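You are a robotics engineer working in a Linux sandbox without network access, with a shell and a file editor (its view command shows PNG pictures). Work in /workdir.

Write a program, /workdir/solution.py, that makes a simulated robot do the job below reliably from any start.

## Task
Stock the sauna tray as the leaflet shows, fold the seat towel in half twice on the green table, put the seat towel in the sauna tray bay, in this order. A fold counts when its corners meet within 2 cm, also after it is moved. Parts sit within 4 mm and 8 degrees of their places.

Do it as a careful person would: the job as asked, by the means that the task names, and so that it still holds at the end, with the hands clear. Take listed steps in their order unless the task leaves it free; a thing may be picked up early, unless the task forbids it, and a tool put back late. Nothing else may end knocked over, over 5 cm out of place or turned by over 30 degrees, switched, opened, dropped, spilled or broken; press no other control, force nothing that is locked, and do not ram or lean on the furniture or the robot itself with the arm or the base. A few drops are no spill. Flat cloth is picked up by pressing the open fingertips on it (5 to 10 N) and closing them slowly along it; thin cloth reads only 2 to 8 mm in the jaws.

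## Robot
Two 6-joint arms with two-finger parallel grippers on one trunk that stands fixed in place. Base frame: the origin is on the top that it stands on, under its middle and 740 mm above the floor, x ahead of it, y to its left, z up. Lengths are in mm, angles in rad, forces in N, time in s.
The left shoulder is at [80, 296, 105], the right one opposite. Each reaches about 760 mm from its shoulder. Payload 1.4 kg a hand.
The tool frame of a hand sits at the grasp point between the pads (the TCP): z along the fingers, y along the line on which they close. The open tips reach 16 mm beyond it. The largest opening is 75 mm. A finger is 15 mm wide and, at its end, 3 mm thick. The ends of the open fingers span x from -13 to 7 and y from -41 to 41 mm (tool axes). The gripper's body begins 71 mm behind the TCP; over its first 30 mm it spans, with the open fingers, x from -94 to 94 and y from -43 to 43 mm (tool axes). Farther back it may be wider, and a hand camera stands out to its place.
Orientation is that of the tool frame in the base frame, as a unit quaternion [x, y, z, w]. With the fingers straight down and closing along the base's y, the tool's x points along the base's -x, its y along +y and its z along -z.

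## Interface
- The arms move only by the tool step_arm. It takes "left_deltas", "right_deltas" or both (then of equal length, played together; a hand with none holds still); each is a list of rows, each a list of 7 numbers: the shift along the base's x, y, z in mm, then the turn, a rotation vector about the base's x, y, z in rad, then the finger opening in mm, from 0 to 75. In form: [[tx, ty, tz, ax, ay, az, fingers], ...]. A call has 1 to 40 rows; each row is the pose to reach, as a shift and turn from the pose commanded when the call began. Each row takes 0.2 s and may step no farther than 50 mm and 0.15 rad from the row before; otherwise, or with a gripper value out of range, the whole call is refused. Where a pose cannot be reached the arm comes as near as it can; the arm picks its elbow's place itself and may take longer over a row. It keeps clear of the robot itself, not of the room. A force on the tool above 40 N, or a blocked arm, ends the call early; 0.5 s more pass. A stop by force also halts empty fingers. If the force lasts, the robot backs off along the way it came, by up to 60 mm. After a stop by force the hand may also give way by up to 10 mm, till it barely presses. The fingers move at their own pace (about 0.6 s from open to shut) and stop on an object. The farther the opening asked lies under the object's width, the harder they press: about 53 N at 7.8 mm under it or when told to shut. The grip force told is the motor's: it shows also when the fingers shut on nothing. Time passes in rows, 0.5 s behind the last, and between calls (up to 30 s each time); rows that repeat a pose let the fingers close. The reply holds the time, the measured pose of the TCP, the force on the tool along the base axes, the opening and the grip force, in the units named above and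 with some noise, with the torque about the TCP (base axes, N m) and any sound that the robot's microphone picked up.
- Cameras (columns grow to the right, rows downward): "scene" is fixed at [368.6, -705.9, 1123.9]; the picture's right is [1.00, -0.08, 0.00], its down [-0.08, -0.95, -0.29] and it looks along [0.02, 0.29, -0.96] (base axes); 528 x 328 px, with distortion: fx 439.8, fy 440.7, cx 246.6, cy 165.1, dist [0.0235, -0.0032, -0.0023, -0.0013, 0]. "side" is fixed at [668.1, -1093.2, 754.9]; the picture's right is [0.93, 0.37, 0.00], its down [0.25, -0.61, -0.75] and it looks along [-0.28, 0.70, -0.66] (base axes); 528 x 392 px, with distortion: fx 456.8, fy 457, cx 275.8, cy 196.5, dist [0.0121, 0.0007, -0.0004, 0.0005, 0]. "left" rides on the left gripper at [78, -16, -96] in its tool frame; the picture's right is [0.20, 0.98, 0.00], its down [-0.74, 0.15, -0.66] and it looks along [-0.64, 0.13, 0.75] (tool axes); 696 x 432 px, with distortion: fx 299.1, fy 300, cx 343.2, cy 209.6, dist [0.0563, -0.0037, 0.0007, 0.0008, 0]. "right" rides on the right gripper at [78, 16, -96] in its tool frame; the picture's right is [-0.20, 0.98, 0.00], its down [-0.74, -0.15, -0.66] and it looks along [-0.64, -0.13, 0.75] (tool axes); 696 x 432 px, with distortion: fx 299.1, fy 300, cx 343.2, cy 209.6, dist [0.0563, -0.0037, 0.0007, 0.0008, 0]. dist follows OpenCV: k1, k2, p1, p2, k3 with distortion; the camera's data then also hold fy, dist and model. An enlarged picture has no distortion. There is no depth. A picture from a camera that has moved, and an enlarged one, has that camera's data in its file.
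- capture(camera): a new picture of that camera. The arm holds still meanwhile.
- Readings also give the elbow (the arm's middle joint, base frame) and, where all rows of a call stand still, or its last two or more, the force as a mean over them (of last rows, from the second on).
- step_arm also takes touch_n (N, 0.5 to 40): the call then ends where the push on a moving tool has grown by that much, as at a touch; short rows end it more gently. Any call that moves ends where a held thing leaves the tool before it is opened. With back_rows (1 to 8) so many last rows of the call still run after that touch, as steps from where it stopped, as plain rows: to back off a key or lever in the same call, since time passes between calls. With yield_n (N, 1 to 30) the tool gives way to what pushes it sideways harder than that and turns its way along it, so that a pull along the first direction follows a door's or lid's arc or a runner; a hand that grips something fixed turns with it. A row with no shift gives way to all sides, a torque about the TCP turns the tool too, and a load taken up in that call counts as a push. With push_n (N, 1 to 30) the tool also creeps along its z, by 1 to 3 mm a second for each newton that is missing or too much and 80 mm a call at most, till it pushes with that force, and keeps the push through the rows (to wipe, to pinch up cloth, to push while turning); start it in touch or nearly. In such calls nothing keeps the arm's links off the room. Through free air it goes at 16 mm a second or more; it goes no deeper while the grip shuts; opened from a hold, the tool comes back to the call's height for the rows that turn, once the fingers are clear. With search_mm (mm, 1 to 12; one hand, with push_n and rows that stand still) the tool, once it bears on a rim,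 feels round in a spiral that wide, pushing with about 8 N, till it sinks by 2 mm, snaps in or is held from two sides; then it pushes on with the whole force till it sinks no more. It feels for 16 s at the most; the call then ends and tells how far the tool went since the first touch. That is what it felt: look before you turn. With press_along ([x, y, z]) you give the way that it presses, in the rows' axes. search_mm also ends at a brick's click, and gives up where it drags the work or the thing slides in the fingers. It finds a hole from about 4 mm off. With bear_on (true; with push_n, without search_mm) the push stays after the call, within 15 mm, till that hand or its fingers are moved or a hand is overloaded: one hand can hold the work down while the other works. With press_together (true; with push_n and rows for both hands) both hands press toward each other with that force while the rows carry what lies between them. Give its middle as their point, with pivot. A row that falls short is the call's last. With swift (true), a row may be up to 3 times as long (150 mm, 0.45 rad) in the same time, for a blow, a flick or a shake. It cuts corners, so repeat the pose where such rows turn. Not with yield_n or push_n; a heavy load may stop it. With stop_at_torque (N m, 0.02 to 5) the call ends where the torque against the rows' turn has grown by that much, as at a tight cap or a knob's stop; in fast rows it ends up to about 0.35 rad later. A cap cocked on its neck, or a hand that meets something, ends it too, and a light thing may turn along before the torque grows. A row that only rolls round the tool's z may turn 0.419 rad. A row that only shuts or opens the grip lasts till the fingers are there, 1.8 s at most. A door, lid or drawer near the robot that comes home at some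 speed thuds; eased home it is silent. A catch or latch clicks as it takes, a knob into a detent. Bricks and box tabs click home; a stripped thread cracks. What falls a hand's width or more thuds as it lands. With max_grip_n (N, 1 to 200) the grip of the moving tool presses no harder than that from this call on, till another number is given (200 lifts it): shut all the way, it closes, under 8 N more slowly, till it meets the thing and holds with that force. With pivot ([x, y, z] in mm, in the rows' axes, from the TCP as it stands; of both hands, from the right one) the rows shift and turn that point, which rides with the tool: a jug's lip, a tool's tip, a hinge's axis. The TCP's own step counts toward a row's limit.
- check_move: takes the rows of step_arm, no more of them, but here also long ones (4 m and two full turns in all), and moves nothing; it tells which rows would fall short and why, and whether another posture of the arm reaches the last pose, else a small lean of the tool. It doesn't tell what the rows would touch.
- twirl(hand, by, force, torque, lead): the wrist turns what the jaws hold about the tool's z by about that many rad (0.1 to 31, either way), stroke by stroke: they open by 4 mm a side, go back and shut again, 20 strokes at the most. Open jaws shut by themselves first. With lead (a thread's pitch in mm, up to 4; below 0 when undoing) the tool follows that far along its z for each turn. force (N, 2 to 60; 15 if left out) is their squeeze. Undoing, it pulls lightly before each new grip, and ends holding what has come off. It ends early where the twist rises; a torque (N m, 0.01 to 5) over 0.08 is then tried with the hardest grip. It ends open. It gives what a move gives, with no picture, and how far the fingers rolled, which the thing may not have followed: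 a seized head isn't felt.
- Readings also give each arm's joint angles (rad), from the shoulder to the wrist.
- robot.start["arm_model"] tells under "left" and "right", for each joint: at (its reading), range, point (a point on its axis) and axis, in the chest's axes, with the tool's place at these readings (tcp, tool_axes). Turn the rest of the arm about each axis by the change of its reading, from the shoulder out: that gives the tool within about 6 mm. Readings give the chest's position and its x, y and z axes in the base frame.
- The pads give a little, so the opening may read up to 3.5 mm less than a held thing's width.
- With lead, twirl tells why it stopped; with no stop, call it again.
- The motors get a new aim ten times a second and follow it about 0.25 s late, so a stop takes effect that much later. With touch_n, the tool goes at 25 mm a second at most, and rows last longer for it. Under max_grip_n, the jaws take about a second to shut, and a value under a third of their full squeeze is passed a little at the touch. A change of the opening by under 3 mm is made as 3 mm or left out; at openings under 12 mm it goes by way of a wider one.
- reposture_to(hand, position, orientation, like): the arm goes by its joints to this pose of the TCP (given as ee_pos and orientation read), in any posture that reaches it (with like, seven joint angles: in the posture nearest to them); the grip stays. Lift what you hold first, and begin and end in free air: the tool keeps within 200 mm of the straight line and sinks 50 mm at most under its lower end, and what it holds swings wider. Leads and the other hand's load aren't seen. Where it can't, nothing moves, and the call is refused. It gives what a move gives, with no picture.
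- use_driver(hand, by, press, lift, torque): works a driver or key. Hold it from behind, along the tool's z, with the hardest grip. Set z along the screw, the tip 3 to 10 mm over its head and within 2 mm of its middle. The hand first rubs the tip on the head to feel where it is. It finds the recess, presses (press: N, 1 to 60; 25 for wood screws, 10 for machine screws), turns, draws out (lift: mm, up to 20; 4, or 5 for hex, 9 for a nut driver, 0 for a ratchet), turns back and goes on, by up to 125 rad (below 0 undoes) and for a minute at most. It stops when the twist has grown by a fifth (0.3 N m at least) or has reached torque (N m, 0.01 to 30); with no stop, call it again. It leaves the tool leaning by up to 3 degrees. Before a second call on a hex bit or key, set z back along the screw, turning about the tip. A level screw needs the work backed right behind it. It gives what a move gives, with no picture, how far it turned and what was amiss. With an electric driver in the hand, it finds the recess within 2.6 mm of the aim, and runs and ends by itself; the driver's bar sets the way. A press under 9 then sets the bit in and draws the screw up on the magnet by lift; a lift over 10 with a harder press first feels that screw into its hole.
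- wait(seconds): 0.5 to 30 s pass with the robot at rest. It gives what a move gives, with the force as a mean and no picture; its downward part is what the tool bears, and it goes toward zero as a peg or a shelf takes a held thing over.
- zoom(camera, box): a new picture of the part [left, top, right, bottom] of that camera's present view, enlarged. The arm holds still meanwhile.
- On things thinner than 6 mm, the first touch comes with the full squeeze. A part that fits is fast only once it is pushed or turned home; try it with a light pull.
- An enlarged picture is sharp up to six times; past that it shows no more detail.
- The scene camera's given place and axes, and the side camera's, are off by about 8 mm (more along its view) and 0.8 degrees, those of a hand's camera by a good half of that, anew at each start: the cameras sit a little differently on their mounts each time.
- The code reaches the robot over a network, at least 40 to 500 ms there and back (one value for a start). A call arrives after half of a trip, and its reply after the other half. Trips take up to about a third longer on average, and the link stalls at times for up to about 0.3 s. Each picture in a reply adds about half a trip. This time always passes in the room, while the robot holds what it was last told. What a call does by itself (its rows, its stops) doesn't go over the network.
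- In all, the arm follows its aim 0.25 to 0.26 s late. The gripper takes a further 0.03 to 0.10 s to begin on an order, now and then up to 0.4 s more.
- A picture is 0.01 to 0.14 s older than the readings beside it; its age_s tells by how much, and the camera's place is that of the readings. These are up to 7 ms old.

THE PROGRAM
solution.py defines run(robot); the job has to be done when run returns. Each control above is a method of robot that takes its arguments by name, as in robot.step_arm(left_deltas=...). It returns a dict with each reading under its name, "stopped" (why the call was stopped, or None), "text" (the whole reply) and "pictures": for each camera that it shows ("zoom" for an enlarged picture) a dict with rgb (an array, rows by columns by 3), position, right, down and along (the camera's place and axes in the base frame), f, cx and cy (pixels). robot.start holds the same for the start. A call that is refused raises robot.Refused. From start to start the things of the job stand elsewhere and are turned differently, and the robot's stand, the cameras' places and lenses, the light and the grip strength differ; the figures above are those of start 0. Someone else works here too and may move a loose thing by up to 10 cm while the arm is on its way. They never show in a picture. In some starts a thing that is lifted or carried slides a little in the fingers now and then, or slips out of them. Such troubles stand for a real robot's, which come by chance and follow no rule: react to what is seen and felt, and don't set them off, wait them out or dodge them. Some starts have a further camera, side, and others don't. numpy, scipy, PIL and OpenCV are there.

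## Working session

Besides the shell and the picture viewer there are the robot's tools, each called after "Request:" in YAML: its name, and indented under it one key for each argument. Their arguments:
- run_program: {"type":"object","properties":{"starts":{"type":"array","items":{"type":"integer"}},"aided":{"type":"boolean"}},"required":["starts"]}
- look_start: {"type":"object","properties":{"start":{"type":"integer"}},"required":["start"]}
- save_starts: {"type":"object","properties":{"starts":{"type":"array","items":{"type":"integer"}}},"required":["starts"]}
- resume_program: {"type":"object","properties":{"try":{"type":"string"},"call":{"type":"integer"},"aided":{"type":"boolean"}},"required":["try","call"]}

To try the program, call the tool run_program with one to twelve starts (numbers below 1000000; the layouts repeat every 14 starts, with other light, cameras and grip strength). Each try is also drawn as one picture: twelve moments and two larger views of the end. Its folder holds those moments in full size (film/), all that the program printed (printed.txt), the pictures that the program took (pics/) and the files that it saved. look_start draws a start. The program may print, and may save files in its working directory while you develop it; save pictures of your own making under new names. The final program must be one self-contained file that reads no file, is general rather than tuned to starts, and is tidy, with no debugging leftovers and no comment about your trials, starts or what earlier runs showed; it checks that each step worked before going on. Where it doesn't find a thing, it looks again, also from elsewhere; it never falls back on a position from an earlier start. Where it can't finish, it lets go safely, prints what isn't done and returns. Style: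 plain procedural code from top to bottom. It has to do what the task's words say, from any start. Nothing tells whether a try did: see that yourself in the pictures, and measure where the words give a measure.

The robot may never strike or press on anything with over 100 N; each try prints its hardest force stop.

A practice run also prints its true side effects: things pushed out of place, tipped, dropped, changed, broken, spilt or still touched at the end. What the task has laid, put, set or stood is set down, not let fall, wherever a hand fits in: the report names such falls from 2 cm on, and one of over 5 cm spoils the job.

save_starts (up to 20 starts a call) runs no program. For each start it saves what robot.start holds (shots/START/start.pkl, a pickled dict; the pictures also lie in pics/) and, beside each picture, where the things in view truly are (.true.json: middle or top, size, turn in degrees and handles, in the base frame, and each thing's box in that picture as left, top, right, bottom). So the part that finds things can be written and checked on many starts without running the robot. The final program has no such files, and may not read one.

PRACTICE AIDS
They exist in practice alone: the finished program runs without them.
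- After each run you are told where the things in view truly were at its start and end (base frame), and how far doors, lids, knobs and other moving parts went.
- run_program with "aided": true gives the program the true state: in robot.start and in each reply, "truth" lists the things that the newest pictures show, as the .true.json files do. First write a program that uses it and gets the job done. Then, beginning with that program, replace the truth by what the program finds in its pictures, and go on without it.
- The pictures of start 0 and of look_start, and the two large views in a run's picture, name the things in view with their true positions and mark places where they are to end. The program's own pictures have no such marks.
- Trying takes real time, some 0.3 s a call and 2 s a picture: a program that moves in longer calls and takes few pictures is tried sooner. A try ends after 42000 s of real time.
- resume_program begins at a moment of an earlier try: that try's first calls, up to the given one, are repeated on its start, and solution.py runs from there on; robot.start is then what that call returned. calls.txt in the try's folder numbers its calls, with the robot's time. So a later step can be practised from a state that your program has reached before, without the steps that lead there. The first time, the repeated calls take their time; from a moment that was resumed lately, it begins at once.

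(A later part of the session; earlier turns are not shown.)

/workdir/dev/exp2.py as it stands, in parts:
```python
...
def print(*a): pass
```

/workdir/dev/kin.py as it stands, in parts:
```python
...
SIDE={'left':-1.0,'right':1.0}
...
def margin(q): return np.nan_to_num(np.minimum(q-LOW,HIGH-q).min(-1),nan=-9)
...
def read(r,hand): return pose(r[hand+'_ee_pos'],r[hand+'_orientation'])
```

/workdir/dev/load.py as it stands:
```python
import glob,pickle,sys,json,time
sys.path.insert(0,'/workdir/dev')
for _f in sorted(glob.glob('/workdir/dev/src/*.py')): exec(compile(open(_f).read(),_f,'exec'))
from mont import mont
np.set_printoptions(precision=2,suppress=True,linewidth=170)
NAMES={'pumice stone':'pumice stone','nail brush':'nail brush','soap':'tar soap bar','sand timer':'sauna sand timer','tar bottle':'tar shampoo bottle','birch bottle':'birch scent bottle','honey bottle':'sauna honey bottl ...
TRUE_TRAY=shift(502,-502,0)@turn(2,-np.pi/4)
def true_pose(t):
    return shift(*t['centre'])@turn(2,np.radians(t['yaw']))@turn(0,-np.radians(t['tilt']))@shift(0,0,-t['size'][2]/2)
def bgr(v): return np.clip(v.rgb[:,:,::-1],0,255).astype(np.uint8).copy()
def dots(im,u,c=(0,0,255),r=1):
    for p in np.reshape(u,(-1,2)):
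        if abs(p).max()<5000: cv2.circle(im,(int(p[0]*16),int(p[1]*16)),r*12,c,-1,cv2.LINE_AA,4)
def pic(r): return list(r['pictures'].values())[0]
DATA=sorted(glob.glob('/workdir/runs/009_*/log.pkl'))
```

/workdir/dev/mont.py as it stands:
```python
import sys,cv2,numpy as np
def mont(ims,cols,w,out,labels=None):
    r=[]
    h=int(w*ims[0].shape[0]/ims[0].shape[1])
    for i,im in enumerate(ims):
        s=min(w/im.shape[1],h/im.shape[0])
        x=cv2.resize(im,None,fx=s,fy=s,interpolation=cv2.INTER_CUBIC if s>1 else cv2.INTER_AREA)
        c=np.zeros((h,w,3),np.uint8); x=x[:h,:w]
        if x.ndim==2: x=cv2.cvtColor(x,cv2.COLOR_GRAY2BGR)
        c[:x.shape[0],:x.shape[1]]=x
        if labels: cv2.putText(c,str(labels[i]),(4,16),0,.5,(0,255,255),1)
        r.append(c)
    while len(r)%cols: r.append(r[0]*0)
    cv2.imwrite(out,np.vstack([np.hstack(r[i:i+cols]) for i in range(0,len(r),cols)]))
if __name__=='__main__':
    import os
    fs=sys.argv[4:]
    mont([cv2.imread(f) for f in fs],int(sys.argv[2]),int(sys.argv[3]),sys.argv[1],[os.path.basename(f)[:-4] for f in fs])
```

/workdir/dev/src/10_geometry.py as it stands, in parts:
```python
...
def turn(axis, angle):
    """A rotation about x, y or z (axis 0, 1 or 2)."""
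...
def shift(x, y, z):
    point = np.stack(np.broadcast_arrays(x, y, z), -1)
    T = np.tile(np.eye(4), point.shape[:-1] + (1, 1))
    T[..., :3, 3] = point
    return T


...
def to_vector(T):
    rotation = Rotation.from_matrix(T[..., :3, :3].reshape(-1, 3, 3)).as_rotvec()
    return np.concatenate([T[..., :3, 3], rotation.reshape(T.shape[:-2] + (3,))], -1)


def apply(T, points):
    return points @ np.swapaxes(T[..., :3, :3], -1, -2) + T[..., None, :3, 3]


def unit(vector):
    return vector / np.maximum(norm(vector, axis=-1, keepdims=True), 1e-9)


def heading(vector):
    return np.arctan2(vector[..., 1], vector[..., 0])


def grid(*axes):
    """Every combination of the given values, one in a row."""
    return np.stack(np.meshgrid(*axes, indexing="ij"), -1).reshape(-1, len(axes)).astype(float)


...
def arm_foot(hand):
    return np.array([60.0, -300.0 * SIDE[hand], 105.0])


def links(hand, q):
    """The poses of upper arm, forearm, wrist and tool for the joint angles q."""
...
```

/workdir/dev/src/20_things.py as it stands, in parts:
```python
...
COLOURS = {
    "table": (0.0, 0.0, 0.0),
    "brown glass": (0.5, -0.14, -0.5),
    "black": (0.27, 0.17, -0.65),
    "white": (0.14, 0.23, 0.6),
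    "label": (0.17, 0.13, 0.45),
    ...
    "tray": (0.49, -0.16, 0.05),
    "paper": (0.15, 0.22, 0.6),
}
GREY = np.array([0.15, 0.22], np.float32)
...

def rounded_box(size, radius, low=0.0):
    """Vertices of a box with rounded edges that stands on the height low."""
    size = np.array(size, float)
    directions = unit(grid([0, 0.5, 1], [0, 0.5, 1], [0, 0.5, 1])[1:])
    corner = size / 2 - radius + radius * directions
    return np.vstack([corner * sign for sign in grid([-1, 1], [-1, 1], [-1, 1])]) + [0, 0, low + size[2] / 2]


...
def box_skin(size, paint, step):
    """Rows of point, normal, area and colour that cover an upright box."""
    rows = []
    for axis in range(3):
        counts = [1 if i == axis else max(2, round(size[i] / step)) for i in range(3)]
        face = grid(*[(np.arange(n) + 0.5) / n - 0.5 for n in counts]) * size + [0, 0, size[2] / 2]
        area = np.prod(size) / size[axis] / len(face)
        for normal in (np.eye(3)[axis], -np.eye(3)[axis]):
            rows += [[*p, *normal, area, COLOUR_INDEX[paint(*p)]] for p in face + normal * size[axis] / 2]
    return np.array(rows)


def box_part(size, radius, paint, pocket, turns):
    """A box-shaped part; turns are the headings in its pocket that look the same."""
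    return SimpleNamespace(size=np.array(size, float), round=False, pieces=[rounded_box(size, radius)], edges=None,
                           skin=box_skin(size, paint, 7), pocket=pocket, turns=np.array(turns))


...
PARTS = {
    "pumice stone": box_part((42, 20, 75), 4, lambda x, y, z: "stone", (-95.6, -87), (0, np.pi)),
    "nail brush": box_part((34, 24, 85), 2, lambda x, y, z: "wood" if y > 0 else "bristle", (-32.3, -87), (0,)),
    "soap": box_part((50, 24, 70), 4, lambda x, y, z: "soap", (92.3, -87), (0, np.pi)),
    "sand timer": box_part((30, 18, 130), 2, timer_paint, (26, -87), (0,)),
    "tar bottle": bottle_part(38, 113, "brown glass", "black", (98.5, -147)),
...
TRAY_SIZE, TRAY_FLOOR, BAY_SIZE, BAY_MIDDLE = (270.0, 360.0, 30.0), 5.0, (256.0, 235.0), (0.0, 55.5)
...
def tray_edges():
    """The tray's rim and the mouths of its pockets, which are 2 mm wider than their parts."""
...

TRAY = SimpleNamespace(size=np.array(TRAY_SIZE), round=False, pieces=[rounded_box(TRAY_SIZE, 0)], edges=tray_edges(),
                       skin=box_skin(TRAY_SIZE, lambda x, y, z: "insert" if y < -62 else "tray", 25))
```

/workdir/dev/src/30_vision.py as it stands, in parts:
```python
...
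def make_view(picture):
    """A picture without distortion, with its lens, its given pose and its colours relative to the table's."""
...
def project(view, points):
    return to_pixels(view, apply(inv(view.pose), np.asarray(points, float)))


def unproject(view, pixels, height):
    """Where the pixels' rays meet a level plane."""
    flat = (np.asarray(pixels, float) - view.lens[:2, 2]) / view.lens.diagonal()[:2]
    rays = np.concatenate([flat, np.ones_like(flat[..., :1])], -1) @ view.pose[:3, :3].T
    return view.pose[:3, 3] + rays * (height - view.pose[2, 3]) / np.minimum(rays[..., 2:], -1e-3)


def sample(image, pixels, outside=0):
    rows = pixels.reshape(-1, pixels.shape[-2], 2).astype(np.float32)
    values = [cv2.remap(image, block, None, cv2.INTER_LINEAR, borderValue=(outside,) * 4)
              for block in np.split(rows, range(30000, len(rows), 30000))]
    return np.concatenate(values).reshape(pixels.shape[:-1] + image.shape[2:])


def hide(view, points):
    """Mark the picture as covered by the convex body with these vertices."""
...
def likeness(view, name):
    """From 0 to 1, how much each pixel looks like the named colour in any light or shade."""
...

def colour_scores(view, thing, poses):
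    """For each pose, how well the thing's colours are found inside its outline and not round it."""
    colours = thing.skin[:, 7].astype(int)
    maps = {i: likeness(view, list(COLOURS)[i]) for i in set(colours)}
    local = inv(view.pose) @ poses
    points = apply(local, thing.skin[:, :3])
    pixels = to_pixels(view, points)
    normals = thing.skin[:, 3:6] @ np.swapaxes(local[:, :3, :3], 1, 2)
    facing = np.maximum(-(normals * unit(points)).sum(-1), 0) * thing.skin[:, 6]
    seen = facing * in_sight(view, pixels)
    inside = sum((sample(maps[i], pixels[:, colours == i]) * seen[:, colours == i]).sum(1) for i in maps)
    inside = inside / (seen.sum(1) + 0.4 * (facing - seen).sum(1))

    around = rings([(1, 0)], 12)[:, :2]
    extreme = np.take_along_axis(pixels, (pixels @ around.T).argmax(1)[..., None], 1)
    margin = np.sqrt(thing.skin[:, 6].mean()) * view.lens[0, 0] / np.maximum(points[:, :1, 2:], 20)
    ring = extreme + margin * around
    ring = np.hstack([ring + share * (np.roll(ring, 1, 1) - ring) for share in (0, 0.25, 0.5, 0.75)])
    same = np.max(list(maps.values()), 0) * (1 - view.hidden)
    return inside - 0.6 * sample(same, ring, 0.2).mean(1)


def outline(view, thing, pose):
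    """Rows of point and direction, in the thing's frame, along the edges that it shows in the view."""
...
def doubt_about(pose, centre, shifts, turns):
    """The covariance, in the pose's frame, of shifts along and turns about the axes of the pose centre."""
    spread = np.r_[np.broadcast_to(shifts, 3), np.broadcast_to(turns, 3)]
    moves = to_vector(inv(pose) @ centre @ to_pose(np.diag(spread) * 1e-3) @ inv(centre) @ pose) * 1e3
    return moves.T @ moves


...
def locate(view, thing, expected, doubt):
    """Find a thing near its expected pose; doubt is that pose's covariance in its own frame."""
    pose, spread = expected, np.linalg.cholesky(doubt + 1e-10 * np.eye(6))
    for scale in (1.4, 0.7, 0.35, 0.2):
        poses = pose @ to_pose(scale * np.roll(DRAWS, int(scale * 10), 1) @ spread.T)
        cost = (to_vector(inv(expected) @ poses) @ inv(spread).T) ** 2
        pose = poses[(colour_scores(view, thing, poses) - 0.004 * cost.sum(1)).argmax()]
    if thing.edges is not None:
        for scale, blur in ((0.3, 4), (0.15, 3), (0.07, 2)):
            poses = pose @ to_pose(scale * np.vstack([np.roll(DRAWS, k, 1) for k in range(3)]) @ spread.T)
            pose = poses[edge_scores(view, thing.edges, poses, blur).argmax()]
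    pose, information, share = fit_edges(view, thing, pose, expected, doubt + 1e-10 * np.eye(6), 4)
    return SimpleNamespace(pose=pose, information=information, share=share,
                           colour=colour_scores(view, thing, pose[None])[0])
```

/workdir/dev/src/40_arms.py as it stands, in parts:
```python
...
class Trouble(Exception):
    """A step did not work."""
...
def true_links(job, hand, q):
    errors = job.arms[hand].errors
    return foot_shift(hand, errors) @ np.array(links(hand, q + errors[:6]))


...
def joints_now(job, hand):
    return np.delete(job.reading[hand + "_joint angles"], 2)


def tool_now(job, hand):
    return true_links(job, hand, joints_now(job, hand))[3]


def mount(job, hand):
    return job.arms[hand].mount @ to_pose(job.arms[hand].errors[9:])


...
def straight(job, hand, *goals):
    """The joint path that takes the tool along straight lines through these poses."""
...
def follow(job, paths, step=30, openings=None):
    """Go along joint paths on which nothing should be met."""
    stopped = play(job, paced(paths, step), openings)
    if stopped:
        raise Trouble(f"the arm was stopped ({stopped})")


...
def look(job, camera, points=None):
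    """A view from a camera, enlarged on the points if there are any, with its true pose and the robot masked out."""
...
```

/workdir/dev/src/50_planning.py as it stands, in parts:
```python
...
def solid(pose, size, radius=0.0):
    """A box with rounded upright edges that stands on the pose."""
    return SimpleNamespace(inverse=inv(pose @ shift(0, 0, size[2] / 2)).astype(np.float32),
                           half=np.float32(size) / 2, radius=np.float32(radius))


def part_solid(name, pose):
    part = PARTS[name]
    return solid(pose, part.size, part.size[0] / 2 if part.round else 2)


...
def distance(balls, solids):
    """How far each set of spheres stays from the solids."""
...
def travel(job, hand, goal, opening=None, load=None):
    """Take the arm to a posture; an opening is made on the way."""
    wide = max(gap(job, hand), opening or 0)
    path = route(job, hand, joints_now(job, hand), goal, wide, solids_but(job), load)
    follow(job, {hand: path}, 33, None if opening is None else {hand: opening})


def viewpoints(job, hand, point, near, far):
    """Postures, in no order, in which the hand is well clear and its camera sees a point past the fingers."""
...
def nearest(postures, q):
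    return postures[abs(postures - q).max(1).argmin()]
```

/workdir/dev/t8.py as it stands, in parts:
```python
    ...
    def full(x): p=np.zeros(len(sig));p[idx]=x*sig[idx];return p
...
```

```bash
cd /workdir && python3 - <<'E'
s=open('dev/src/20_things.py').read()
s=s.replace('''    "paper": (0.15, 0.22, 0.6),
''','''    "paper": (0.15, 0.22, 0.7),
    "wall": (0.82, 0.09, -0.3),
''')
s=s.replace('''def box_part(size, radius, paint, pocket, turns):
    """A box-shaped part; turns are the headings in its pocket that look the same."""
    return SimpleNamespace(size=np.array(size, float), round=False, pieces=[rounded_box(size, radius)], edges=None,
                           skin=box_skin(size, paint, 7), pocket=pocket, turns=np.array(turns))
''','''def box_thing(size, radius, paint, step, **more):
    return SimpleNamespace(size=np.array(size, float), round=False, pieces=[rounded_box(size, radius)], edges=None,
                           skin=box_skin(size, paint, step), **more)


def box_part(size, radius, paint, pocket, turns):
    """A box-shaped part; turns are the headings in its pocket that look the same."""
    return box_thing(size, radius, paint, 7, pocket=pocket, turns=np.array(turns))
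''')
a=s.index('TRAY = Simple')
s=s[:a]+'''TRAY = box_thing(TRAY_SIZE, 0, lambda x, y, z: "insert" if y < -62 else "tray", 25)
TRAY.edges = tray_edges()
LEAFLET, LEAFLET_LEAN = box_thing((420, 2, 282), 0, lambda x, y, z: "paper", 35), -0.35
'''
s=s.replace('def rounded_box(size, radius, low=0.0):\n    """Vertices of a box with rounded edges that stands on the height low."""','def rounded_box(size, radius):\n    """Vertices of an upright box with rounded edges."""').replace('[0, 0, low + size[2] / 2]','[0, 0, size[2] / 2]')
open('dev/src/20_things.py','w').write(s)
s=open('dev/src/30_vision.py').read()
s=s.replace('''def colour_scores(view, thing, poses):
    """For each pose, how well the thing's colours are found inside its outline and not round it."""
    colours = thing.skin[:, 7].astype(int)
''','''def colour_scores(view, thing, poses, thinning=1):
    """For each pose, how well the thing's colours are found inside its outline and not round it."""
    if len(poses) > 3000:
        return np.concatenate([colour_scores(view, thing, poses[i:i + 3000], thinning) for i in range(0, len(poses), 3000)])
    skin = thing.skin[np.random.default_rng(0).permutation(len(thing.skin))[::thinning]]
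    colours = skin[:, 7].astype(int)
''').replace('apply(local, thing.skin[:, :3])','apply(local, skin[:, :3])').replace('normals = thing.skin','normals = skin').replace('0) * thing.skin[:, 6]','0) * skin[:, 6]').replace('np.sqrt(thing.skin[:, 6].mean())','np.sqrt(thinning ** 0.5 * skin[:, 6].mean())').replace('inside / (seen.sum(1) + 0.4 * (facing - seen).sum(1))','inside / (seen.sum(1) + 0.4 * (facing - seen).sum(1) + 1)')
s=s.replace('''        pose = poses[(colour_scores(view, thing, poses) - 0.004''','''        pose = poses[(colour_scores(view, thing, poses) - 0.004''')
open('dev/src/30_vision.py','w').write(s)
E
cat > dev/src/60_survey.py <<'E'


# ---------------------------------------------------------------- finding things

PARKED = {"right": np.array([-2.3, -0.2, 1.4, 1.0, 1.57, 0.0])}
HEADINGS = np.arange(24) * np.pi / 12


def level(pose):
    """The pose set upright on the table."""
    return shift(pose[0, 3], pose[1, 3], 0) @ turn(2, heading(pose[:3, 0]))


def middle_of(thing, pose):
    return apply(pose, np.array([[0, 0, thing.size[2] / 2]]))[..., 0, :]


def around(thing, pose, margin):
    """The corners of a box that encloses the thing with a margin."""
    return apply(pose, grid([-1, 1], [-1, 1], [-1, 1]) * (thing.size / 2 + margin) + [0, 0, thing.size[2] / 2])


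def resting_doubt(thing, pose, sideways, yaw):
    return doubt_about(pose, shift(*middle_of(thing, pose)), (sideways, sideways, 0.8), (0.006, 0.006, yaw))


def hide_parts(job, view, behind=None):
    """Mask the known parts, or only those that stand nearer to the camera than the named one."""
    reach = {name: norm(middle_of(PARTS[name], pose) - view.pose[:3, 3]) for name, pose in job.poses.items()}
    covered = SimpleNamespace(**vars(view))
    covered.hidden = view.hidden.copy()
    for name, pose in job.poses.items():
        if reach[name] < reach.get(behind, np.inf):
            for piece in PARTS[name].pieces:
                hide(covered, apply(pose, piece))
    return covered


def find_tray(job):
    """The tray's pose as the scene camera sees it."""
    view = look(job, "scene")
    centre = unproject(view, cv2.minMaxLoc(cv2.GaussianBlur(likeness(view, "tray"), (0, 0), 20))[3], 0)
    x, y, yaw = grid(np.arange(-75, 76, 15), np.arange(-75, 76, 15), HEADINGS).T
    poses = shift(centre[0] + x, centre[1] + y, 0) @ turn(2, yaw)
    pose = poses[colour_scores(view, TRAY, poses, 3).argmax()]
    view = hide_parts(job, look(job, "scene", around(TRAY, pose, 40)))
    found = locate(view, TRAY, pose, doubt_about(pose, view.pose, 6, 0.012) + resting_doubt(TRAY, pose, 12, 0.08))
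    if found.share < 0.55:
        raise Trouble("the tray is not to be seen")
    return found.pose


def note_room(job, view):
    """Add what the view shows of the table's top and of the wall at its edge."""
    green = cv2.morphologyEx(np.uint8((likeness(view, "table") > 0.6) & (view.hidden == 0)), cv2.MORPH_OPEN, np.ones((7, 7)))
    wall = cv2.morphologyEx(np.uint8(likeness(view, "wall") > 0.7) & np.uint8(view.colour[..., 0] > 0.68), cv2.MORPH_OPEN, np.ones((3, 3)))
    pixels = np.argwhere(green - cv2.erode(green, None))[:, ::-1]
    points = unproject(view, pixels, 0)[:, :2]
    close = (norm(points, axis=1) < 1100) & (norm(points - view.pose[:2, 3], axis=1) < 2.5 * view.pose[2, 3])
    job.table = cv2.convexHull(np.vstack([job.table, points[close]]).astype(np.float32))[:, 0]
    job.wall_foot = np.vstack([job.wall_foot, points[close & (cv2.dilate(wall, np.ones((9, 9)))[tuple(pixels.T[::-1])] > 0)]])
    if len(job.wall_foot) > 30:
        foot = np.unique(np.round(job.wall_foot / 5), axis=0) * 5
        a, b = foot[np.random.default_rng(0).integers(len(foot), size=(2, 200))]
        across = unit(b - a + 0.1)[:, ::-1] * [1, -1]
        near = abs(foot @ across.T - (a * across).sum(1)) < 10
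        dx, dy, x, y = cv2.fitLine(np.float32(foot[near[:, near.sum(0).argmax()]]), cv2.DIST_L2, 0, 0.01, 0.01)[:, 0]
        along = np.array([dx, dy]) * np.sign(dx * y - dy * x)
        job.fixtures["wall"] = solid(shift(x, y, -100) @ turn(2, heading(along)) @ shift(0, 200, 0), (4000, 400, 2000))


def on_table(job, points):
    """How far inside the table's known top the points lie."""
    outward = unit(np.roll(job.table, -1, 0) - job.table)[:, ::-1] * [1, -1]
    return ((job.table * outward).sum(1) - points[..., :2] @ outward.T).min(-1)


def find_leaflet(job, view):
    x, y, yaw = grid(np.arange(-200, 1100, 30), np.arange(-900, 900, 30), HEADINGS).T
    poses = shift(x, y, 0) @ turn(2, yaw) @ turn(0, LEAFLET_LEAN)
    white = sample(cv2.blur(likeness(view, "paper"), (25, 25)), project(view, middle_of(LEAFLET, poses))[:, None])[:, 0]
    poses = poses[(white > 0.3) & (on_table(job, poses[:, :2, 3]) > 0) & ((poses[:, :2, 3] * poses[:, :2, 1]).sum(1) > 0)]
    if len(poses):
        pose = poses[colour_scores(view, LEAFLET, poses, 2).argmax()]
        found = locate(view, LEAFLET, pose, resting_doubt(LEAFLET, pose, 15, 0.1))
        if found.colour > 0.3:
            job.leaflet = found.pose
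            job.fixtures["leaflet"] = solid(found.pose @ shift(0, 40, -30), LEAFLET.size + [0, 80, 30])


def stances(part):
    """The ways in which a part can stand or lie with its middle over the origin."""
    lying = [turn(0, np.pi / 2) @ turn(2, k * np.pi / 2) for k in range(1 if part.round else 4 // len(part.turns))]
    poses = [turn(2, HEADINGS[:24 // len(part.turns)])]
    for T in lying:
        poses.append(shift(0, 0, abs(T[2, :3]) @ part.size / 2) @ turn(2, HEADINGS) @ T @ shift(0, 0, -part.size[2] / 2))
    return np.vstack(poses)


def candidates(job, view, name, places, count):
    """The likeliest poses of a part at some of these places, none close to another."""
    part = PARTS[name]
    in_tray = apply(inv(job.tray), places)
    inside = (abs(in_tray[:, :2]) < np.array(TRAY_SIZE[:2]) / 2).all(1)
    in_bay = (abs(in_tray[:, :2] - BAY_MIDDLE) < np.array(BAY_SIZE) / 2).all(1)
    places = np.c_[places[:, :2], np.where(in_bay, TRAY_FLOOR, inside * TRAY_SIZE[2])]
    others = [part_solid(other, pose) for other, pose in job.poses.items() if other != name]
    places = places[distance(np.c_[places + [0, 0, 9], np.zeros(len(places))][:, None], others) > 8]
    alike = np.max([likeness(view, list(COLOURS)[int(i)]) for i in set(part.skin[:, 7])], 0) * (1 - view.hidden)
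    poses = (shift(*places.T)[:, None] @ stances(part)).reshape(-1, 4, 4)
    poses = poses[sample(cv2.blur(alike, (3, 3)), project(view, middle_of(part, poses))[:, None])[:, 0] > 0.4]
    found = []
    if len(poses):
        poses = poses[np.argsort(-colour_scores(view, part, poses, 8))[:1500]]
        poses = poses[np.argsort(-colour_scores(view, part, poses) - 0.08 * (poses[:, 2, 2] > 0.5))]
    while len(poses) and len(found) < count:
        found.append(poses[0])
        poses = poses[norm(middle_of(part, poses) - middle_of(part, poses[0]), axis=1) > 35]
    return found


def places_round(point, reach, step):
    offsets = np.arange(-reach, reach + 1, step)
    return grid(point[0] + offsets, point[1] + offsets, [0])


def merit(found):
    return found.colour + found.share


def find_near(job, view, name, point, reach):
    """The best sighting of a part within reach of a point, or None."""
    part = PARTS[name]
    sightings = [locate(view, part, pose, resting_doubt(part, pose, 4, 0.15))
                 for pose in candidates(job, view, name, places_round(point, reach, 4 if reach < 30 else 8), 1 + reach // 60)]
    return max(sightings, key=merit, default=None)


def find_parts(job, names):
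    """Look for the parts all over the table with the scene camera, each likely place enlarged."""
    places = places_round((400, -200), 650, 8)
    places = places[(on_table(job, places) > 0) & (norm(places - arm_foot("right"), axis=1) < 720)]
    for name in names:
        job.poses.pop(name, None)
    view = look(job, "scene", np.c_[places[:, :2], np.full(len(places), 60)])
    for name in sorted(names, key=lambda name: not PARTS[name].round):
        part, best = PARTS[name], None
        for pose in candidates(job, view, name, places, 5):
            close = hide_parts(job, look(job, "scene", around(part, pose, 30)), name)
            found = find_near(job, close, name, middle_of(part, pose), 16)
            if found and (best is None or merit(found) > merit(best)):
                best = found
            if best and merit(best) > 1.25:
                break
        if best and merit(best) > 0.8:
            job.poses[name] = best.pose


def fit_arm(job, hand, sightings, tray_spread):
    """Fit the arm's errors, and the tray's place within its spread, to the hand camera's sightings of the tray."""
    q, seen, weights = (np.array(column) for column in zip(*sightings))
    arm, spread = job.arms[hand], np.r_[ERROR_SPREAD, tray_spread]

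    def misfit(x):
        arm.errors, (dx, dy, yaw) = np.split(x * spread, [15])
        tray = job.tray @ shift(dx, dy, 0) @ turn(2, yaw)
        off = (weights @ to_vector(inv(tray) @ true_links(job, hand, q)[3] @ mount(job, hand) @ seen)[..., None])[..., 0]
        return np.r_[(off / (1 + (off ** 2).sum(1, keepdims=True) / 20) ** 0.25).ravel(), x]

    result = least_squares(misfit, np.zeros(18))
    good = norm(misfit(result.x)[:-18].reshape(-1, 6), axis=1) < 4.5
    dx, dy, yaw = result.x[15:] * tray_spread
    return job.tray @ shift(dx, dy, 0) @ turn(2, yaw), good.sum()


def calibrate(job, hand, near, far, tray_spread):
    """Learn where the hand truly is by looking at the tray from many sides."""
    postures = viewpoints(job, hand, apply(job.tray, np.array([[0, -50, 30]]))[0], near, far)
    chosen = [nearest(postures, joints_now(job, hand))]
    while len(chosen) < 9:
        chosen.append(postures[norm(postures[:, None] - chosen, axis=2).min(1).argmax()])
    sightings, tray, good = [], job.tray, 0
    while chosen:
        travel(job, hand, chosen.pop(norm(chosen - joints_now(job, hand), axis=1).argmin()), 75)
        view = hide_parts(job, look(job, hand, around(TRAY, tray, 60)))
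        found = locate(view, TRAY, tray, doubt_about(tray, view.pose, *((12, 0.055) if good < 4 else (6, 0.015))))
        if found.share > 0.55:
            doubt = 4 * inv(found.information + 1e-6 * np.eye(6)) + doubt_about(tray, view.pose, 0.7, 0.002)
            sightings.append((joints_now(job, hand), inv(view.pose) @ found.pose, inv(np.linalg.cholesky(doubt))))
            tray, good = fit_arm(job, hand, sightings, np.array(tray_spread))
    if good < 6:
        raise Trouble(f"the {hand} camera's views of the tray do not agree")
    job.tray = tray


def survey(job, calibrated):
    """Find tray, room and parts with the scene camera; the tray then serves to correct that camera's pose."""
    seen = find_tray(job)
    job.tray = job.tray if calibrated else level(seen)
    job.scene_pose = job.tray @ inv(seen) @ job.scene_pose
    job.table, job.wall_foot = np.zeros((0, 2)), np.zeros((0, 2))
    view = look(job, "scene")
    note_room(job, view)
    find_leaflet(job, view)
    find_parts(job, PARTS)


def begin(robot):
    job = SimpleNamespace(robot=robot, reading=robot.start, arms={}, cameras={}, poses={}, fixtures={})
    for camera in ("scene", *SIDE):
        job.cameras[camera] = make_view(robot.capture(camera=camera)["pictures"][camera])
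    job.scene_pose = job.cameras["scene"].pose
    for hand in SIDE:
        given = inv(links(hand, joints_now(job, hand))[3]) @ job.cameras[hand].pose
        job.arms[hand] = SimpleNamespace(errors=np.zeros(15), mount=given, opening=75.0)
    job.fixtures["trunk"] = solid(np.eye(4), (110, 110, 2000), 55)
    return job


def rise(job, hand):
    """Lift the hand straight out of the things on the table, tipping it forward to reach that high."""
    tool = tool_now(job, hand)
    outward = turn(2, heading(tool[:3, 3] - arm_foot(hand)))
    lifted = outward @ turn(1, -0.9) @ inv(outward) @ tool
    lifted[:3, 3] = tool[:3, 3] + [0, 0, 150]
    follow(job, {hand: straight(job, hand, lifted)})
E
cat > dev/t10.py <<'E'
exec(open('dev/load.py').read())
# offline: survey pieces on recorded pictures
ims=[]
def fakejob(L):
    job=SimpleNamespace(reading=L['start'],arms={},cameras={},poses={},fixtures={},table=np.zeros((0,2)),wall_foot=np.zeros((0,2)))
    return job
for f in DATA:
    L=pickle.load(open(f,'rb'));tr={t['name']:t for t in L['start']['truth']};job=fakejob(L);t0=time.time()
    v=make_view(pic(L['tray']));P=locate(v,TRAY,TRUE_TRAY,doubt_about(TRUE_TRAY,v.pose,6,.012)+resting_doubt(TRAY,TRUE_TRAY,12,.08)).pose
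    cam=TRUE_TRAY@inv(P)@v.pose;job.tray=TRUE_TRAY
    v=make_view(pic(L['scene']));v.pose=cam
    note_room(job,v);find_leaflet(job,v)
    w=inv(job.fixtures['wall'].inverse)@shift(0,-200,0) if 'wall' in job.fixtures else np.eye(4)
    lf=job.leaflet@turn(0,-LEAFLET_LEAN)@shift(0,96.5,0)
    print(f[14:30],'wall',(w[0,3]+w[1,3]).round(),np.degrees(heading(w[:3,0])).round(1),'leaf',lf[:2,3],np.degrees(heading(lf[:3,0])).round(1),tr.get('leaflet',{}).get('centre'),tr.get('leaflet',{}).get('yaw'),round(time.time()-t0,1))
    places=places_round((400,-200),650,8);places=places[(on_table(job,places)>0)&(norm(places-arm_foot('right'),axis=1)<720)]
    im=bgr(v);cv2.polylines(im,[project(v,np.c_[job.table,0*job.table[:,0]]).astype(int)],True,(255,0,255));dots(im,project(v,apply(job.leaflet,outline(v,LEAFLET,job.leaflet)[:,:3])));ims.append(im)
    for name in sorted(PARTS,key=lambda n:not PARTS[n].round):
        part=PARTS[name];T=true_pose(tr[NAMES[name]]);t0=time.time()
        c=candidates(job,v,name,places,5);d=[int(norm(middle_of(part,p)-middle_of(part,T))) for p in c];t1=time.time()
        z=make_view(pic(L[NAMES[name]]));z.pose=cam
        r=find_near(job,z,name,middle_of(part,T)+[5,-5,0],16);e=to_vector(inv(T)@r.pose)
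        job.poses[name]=r.pose
        print('   %-14s'%name,d,'%.1f %.1f'%(t1-t0,time.time()-t1),'col %.2f sh %.2f'%(r.colour,r.share),(middle_of(part,r.pose)-middle_of(part,T)).round(1),(e[3:]*57.3).round() if not part.round else r.pose[2,2].round(2))
mont(ims,3,528,'tmp/a.png')
E
python3 dev/t10.py
```

```text
009_start0/log.p wall 395.0 -134.4 leaf [ 783.96 -262.58] -37.0 None None 0.5
   tar bottle     [2, 422, 38, 380, 344] 0.5 0.1 col 0.58 sh 0.75 [ 0.2  0.1 -0.6] 1.0
   birch bottle   [1, 290, 116, 174, 319] 0.3 0.1 col 0.58 sh 0.73 [0.1 0.1 0. ] 1.0
   honey bottle   [3, 128, 203, 134, 337] 0.3 0.1 col 0.53 sh 0.54 [-0.   0.  -0.3] 1.0
   lotion bottle  [5, 421, 388, 487, 400] 0.2 0.1 col 0.61 sh 0.85 [-0.3  0.2 -0.4] 1.0
   pumice stone   [693, 2, 126, 345, 210] 0.7 0.2 col 0.63 sh 0.57 [-0.5 -0.5 -1. ] [  -1.   -0. -178.]
   nail brush     [6, 265, 168, 157, 157] 2.9 0.2 col 0.46 sh 0.43 [ 2.8  4.8 -0.4] [ -1.   1. -86.]
   soap           [4, 238, 233, 193, 300] 0.6 0.2 col 0.82 sh 0.74 [ 0.2 -0.3 -0.3] [  1.  -0. 179.]
   sand timer     [2, 80, 348, 345, 224] 1.9 0.2 col 0.78 sh 0.70 [-0.2 -0.  -0.9] [-0. -0.  0.]
009_start12/log. wall 674.0 -44.8 leaf [ 772.53 -199.75] -46.1 [726.0, -233.0, 133.0] -46.0 0.5
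   tar bottle     [4, 193, 188, 213, 158] 0.5 0.1 col 0.65 sh 0.75 [-1.1  0.6 -0.6] 1.0
   birch bottle   [273, 281, 253, 280, 216] 0.2 0.1 col 0.37 sh 0.68 [-0.7  0.8 -0. ] 1.0
   honey bottle   [1, 138, 306, 84, 69] 0.3 0.1 col 0.64 sh 0.83 [-1.2  1.5 -0.2] 1.0
   lotion bottle  [383, 402, 362, 509, 491] 0.3 0.1 col 0.34 sh 0.85 [-1.3  0.9 -0.6] 1.0
   pumice stone   [54, 174, 620, 181, 268] 0.6 0.1 col 0.46 sh 0.24 [-18.1 -24.   -0.4] [ 0.  0. 35.]
   nail brush     [136, 128, 179, 325, 212] 3.3 0.2 col 0.50 sh 0.40 [  0.9 -10.   -0.4] [-0. -0. -3.]
   soap           [3, 299, 276, 219, 449] 0.6 0.2 col 0.76 sh 0.83 [-0.3  0.4 -0.2] [   0.    1. -180.]
   sand timer     [65, 257, 1, 198, 224] 2.1 0.2 col 0.79 sh 0.86 [-0.7  1.  -0.3] [ 0. -0. -0.]
009_start15/log. wall 390.0 -134.3 leaf [ 770.66 -267.24] -31.6 None None 0.5
   tar bottle     [4, 250, 38, 402, 157] 0.6 0.1 col 0.72 sh 0.69 [ 0.4  1.  -0.7] 1.0
   birch bottle   [2, 744, 756, 768, 141] 0.4 0.1 col 0.66 sh 0.65 [ 0.3 -0.5 -0.1] 1.0
   honey bottle   [3, 616, 294, 99, 611] 0.5 0.1 col 0.72 sh 0.78 [-0.3 -0.7 -0.3] 1.0
   lotion bottle  [3, 609, 643, 742, 153] 0.3 0.1 col 0.80 sh 0.89 [-0.1  0.  -0.5] 1.0
   pumice stone   [3, 704, 685, 122, 414] 1.0 0.1 col 0.79 sh 0.54 [ 0.4 -0.4 -0.7] [  -1.   -0. -179.]
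   nail brush     [1, 137, 193, 103, 68] 4.1 0.2 col 0.65 sh 0.36 [-0.7  1.  -0.8] [ 0. -1.  6.]
   soap           [1, 153, 301, 284, 196] 0.5 0.1 col 0.81 sh 0.73 [ 0.2 -0.4 -0.4] [  1.   0. 180.]
   sand timer     [73, 1, 58, 307, 252] 2.5 0.2 col 0.84 sh 0.83 [ 0.2  0.4 -0.7] [-0. -0.  0.]
009_start22/log. wall 0.0 0.0 leaf [ 754.06 -236.13] -43.1 [717.0, -275.0, 133.0] -43.0 0.4
   tar bottle     [5, 281, 374, 84, 241] 0.5 0.1 col 0.64 sh 0.73 [ 0.   0.6 -0.7] 1.0
   birch bottle   [2, 245, 339, 411, 173] 0.3 0.1 col 0.45 sh 0.80 [-0.6  0.6 -0. ] 1.0
   honey bottle   [5, 173, 222, 304, 143] 0.4 0.1 col 0.67 sh 0.80 [ 0.4  0.2 -0.1] 1.0
   lotion bottle  [383, 422, 323, 380, 226] 0.3 0.1 col 0.53 sh 0.86 [ 0.4  0.6 -0.5] 1.0
   pumice stone   [5, 87, 485, 193, 118] 0.8 0.1 col 0.71 sh 0.53 [-0.2 -0.1 -0.9] [1. 0. 2.]
   nail brush     [6, 252, 174, 253, 265] 3.9 0.2 col 0.59 sh 0.41 [-0.   1.1 -0.7] [ 0. -1.  2.]
   soap           [3, 327, 195, 653, 306] 0.6 0.2 col 0.62 sh 0.68 [-0.2 -0.1 -0.4] [ 1. -0.  1.]
   sand timer     [72, 320, 5, 306, 225] 2.3 0.2 col 0.83 sh 0.71 [ 0.4  0.8 -0.2] [0. 0. 0.]
009_start37/log. wall 407.0 -134.8 leaf [ 728.08 -242.53] -35.9 [726.0, -247.0, 133.0] -36.0 0.4
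   tar bottle     [5, 188, 142, 144, 38] 0.5 0.1 col 0.69 sh 0.68 [-0.4  0.2 -0.7] 1.0
   birch bottle   [2, 243, 110, 96, 110] 0.3 0.1 col 0.67 sh 0.65 [-0.5  0.2 -0. ] 1.0
   honey bottle   [3, 114, 410, 225, 79] 0.4 0.1 col 0.72 sh 0.62 [-0.4 -0.7 -0.5] 1.0
   lotion bottle  [1, 466, 377, 522, 402] 0.3 0.1 col 0.75 sh 0.89 [-0.7  0.3 -0.6] 1.0
   pumice stone   [3, 218, 356, 245, 121] 0.9 0.1 col 0.85 sh 0.49 [-0.3 -1.2 -0.7] [-1. -0. -5.]
   nail brush     [1, 89, 115, 85, 410] 3.7 0.2 col 0.66 sh 0.33 [-0.4  0.2 -0.8] [ 0.  0. -4.]
   soap           [3, 136, 313, 98, 294] 0.5 0.2 col 0.78 sh 0.76 [-0.  -0.3 -0.4] [  -0.    1. -180.]
   sand timer     [82, 5, 303, 212, 57] 2.6 0.2 col 0.85 sh 0.78 [-0.2  0.9 -0.7] [-0. -0.  0.]
009_start4/log.p wall 659.0 -44.6 leaf [ 795.92 -285.24] -49.5 [789.0, -281.0, 133.0] -49.0 0.5
   tar bottle     [6, 201, 186, 41, 250] 0.7 0.1 col 0.59 sh 0.63 [-0.2 -0.2 -0.8] 1.0
   birch bottle   [6, 36, 200, 410, 287] 0.4 0.1 col 0.58 sh 0.71 [-0.1 -0.4 -0. ] 1.0
   honey bottle   [9, 295, 69, 35, 45] 0.5 0.1 col 0.68 sh 0.63 [-0.7  1.1 -0.7] 1.0
   lotion bottle  [8, 52, 498, 364, 533] 0.4 0.1 col 0.66 sh 0.76 [-1.   0.5 -1. ] 1.0
   pumice stone   [2, 38, 607, 432, 406] 0.9 0.1 col 0.68 sh 0.56 [-0.4 -3.6 -0.4] [ -0.  -0. 176.]
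   nail brush     [4, 208, 168, 77, 231] 4.1 0.2 col 0.59 sh 0.64 [-2.4  3.3 -0.4] [ 0. -0. 37.]
   soap           [8, 186, 173, 329, 129] 0.6 0.1 col 0.70 sh 0.64 [-0.6  0.3 -0.8] [ 0. -0.  1.]
   sand timer     [153, 101, 272, 241, 7] 2.2 0.2 col 0.70 sh 0.52 [-0.4  0.1 -0.8] [-1. -0. -0.]
```

View /workdir/tmp/a.png

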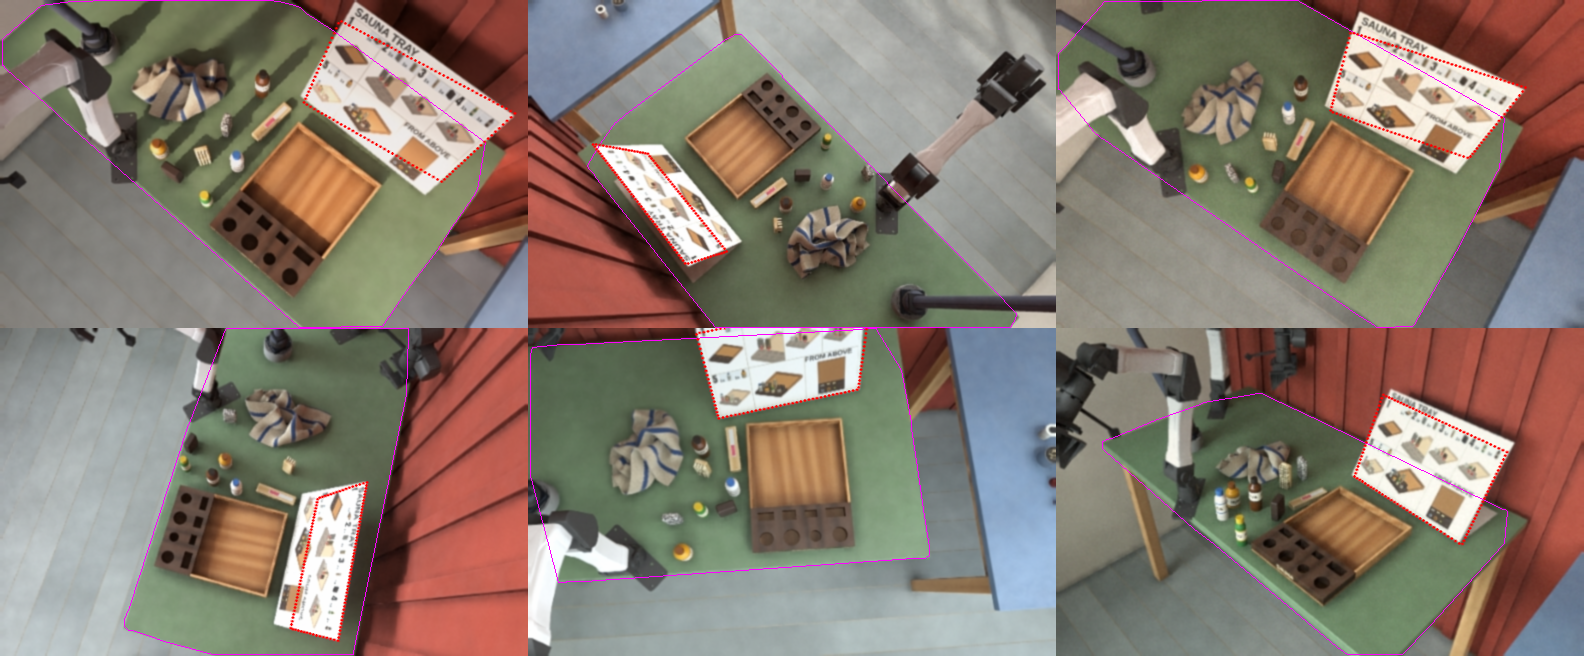

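```bash
cd /workdir && cat > dev/t11.py <<'E'
exec(open('dev/load.py').read())
ims=[]
for k,f in enumerate(DATA):
    L=pickle.load(open(f,'rb'));tr={t['name']:t for t in L['start']['truth']}
    v=make_view(pic(L['tray']));P=locate(v,TRAY,TRUE_TRAY,doubt_about(TRUE_TRAY,v.pose,6,.012)+resting_doubt(TRAY,TRUE_TRAY,12,.08)).pose
    cam=TRUE_TRAY@inv(P)@v.pose
    for name in ['nail brush']+(['lotion bottle','birch bottle','pumice stone'] if k==1 else []):
        z=make_view(pic(L[NAMES[name]]));z.pose=cam;T=true_pose(tr[NAMES[name]]);part=PARTS[name]
        u=project(z,[middle_of(part,T)])[0];s=int(z.lens[0,0]/norm(cam[:3,3]-T[:3,3])*55)
        im=cv2.resize(bgr(z),None,fx=4,fy=4,interpolation=cv2.INTER_CUBIC);dots(im,project(z,apply(T,outline(z,part,T)[:,:3]))*4+1.5)
        ims.append(cv2.getRectSubPix(im,(8*s,8*s),tuple(map(float,u*4))))
        if name!='nail brush':
            m=np.dstack([likeness(z,list(COLOURS)[int(i)]) for i in (sorted(set(part.skin[:,7]))*3)[:3]])
            ims.append(cv2.getRectSubPix((m*255).astype(np.uint8),(2*s,2*s),tuple(map(float,u))))
mont(ims,4,400,'tmp/a.png')
E
python3 dev/t11.py
```

```text
(no output)
```

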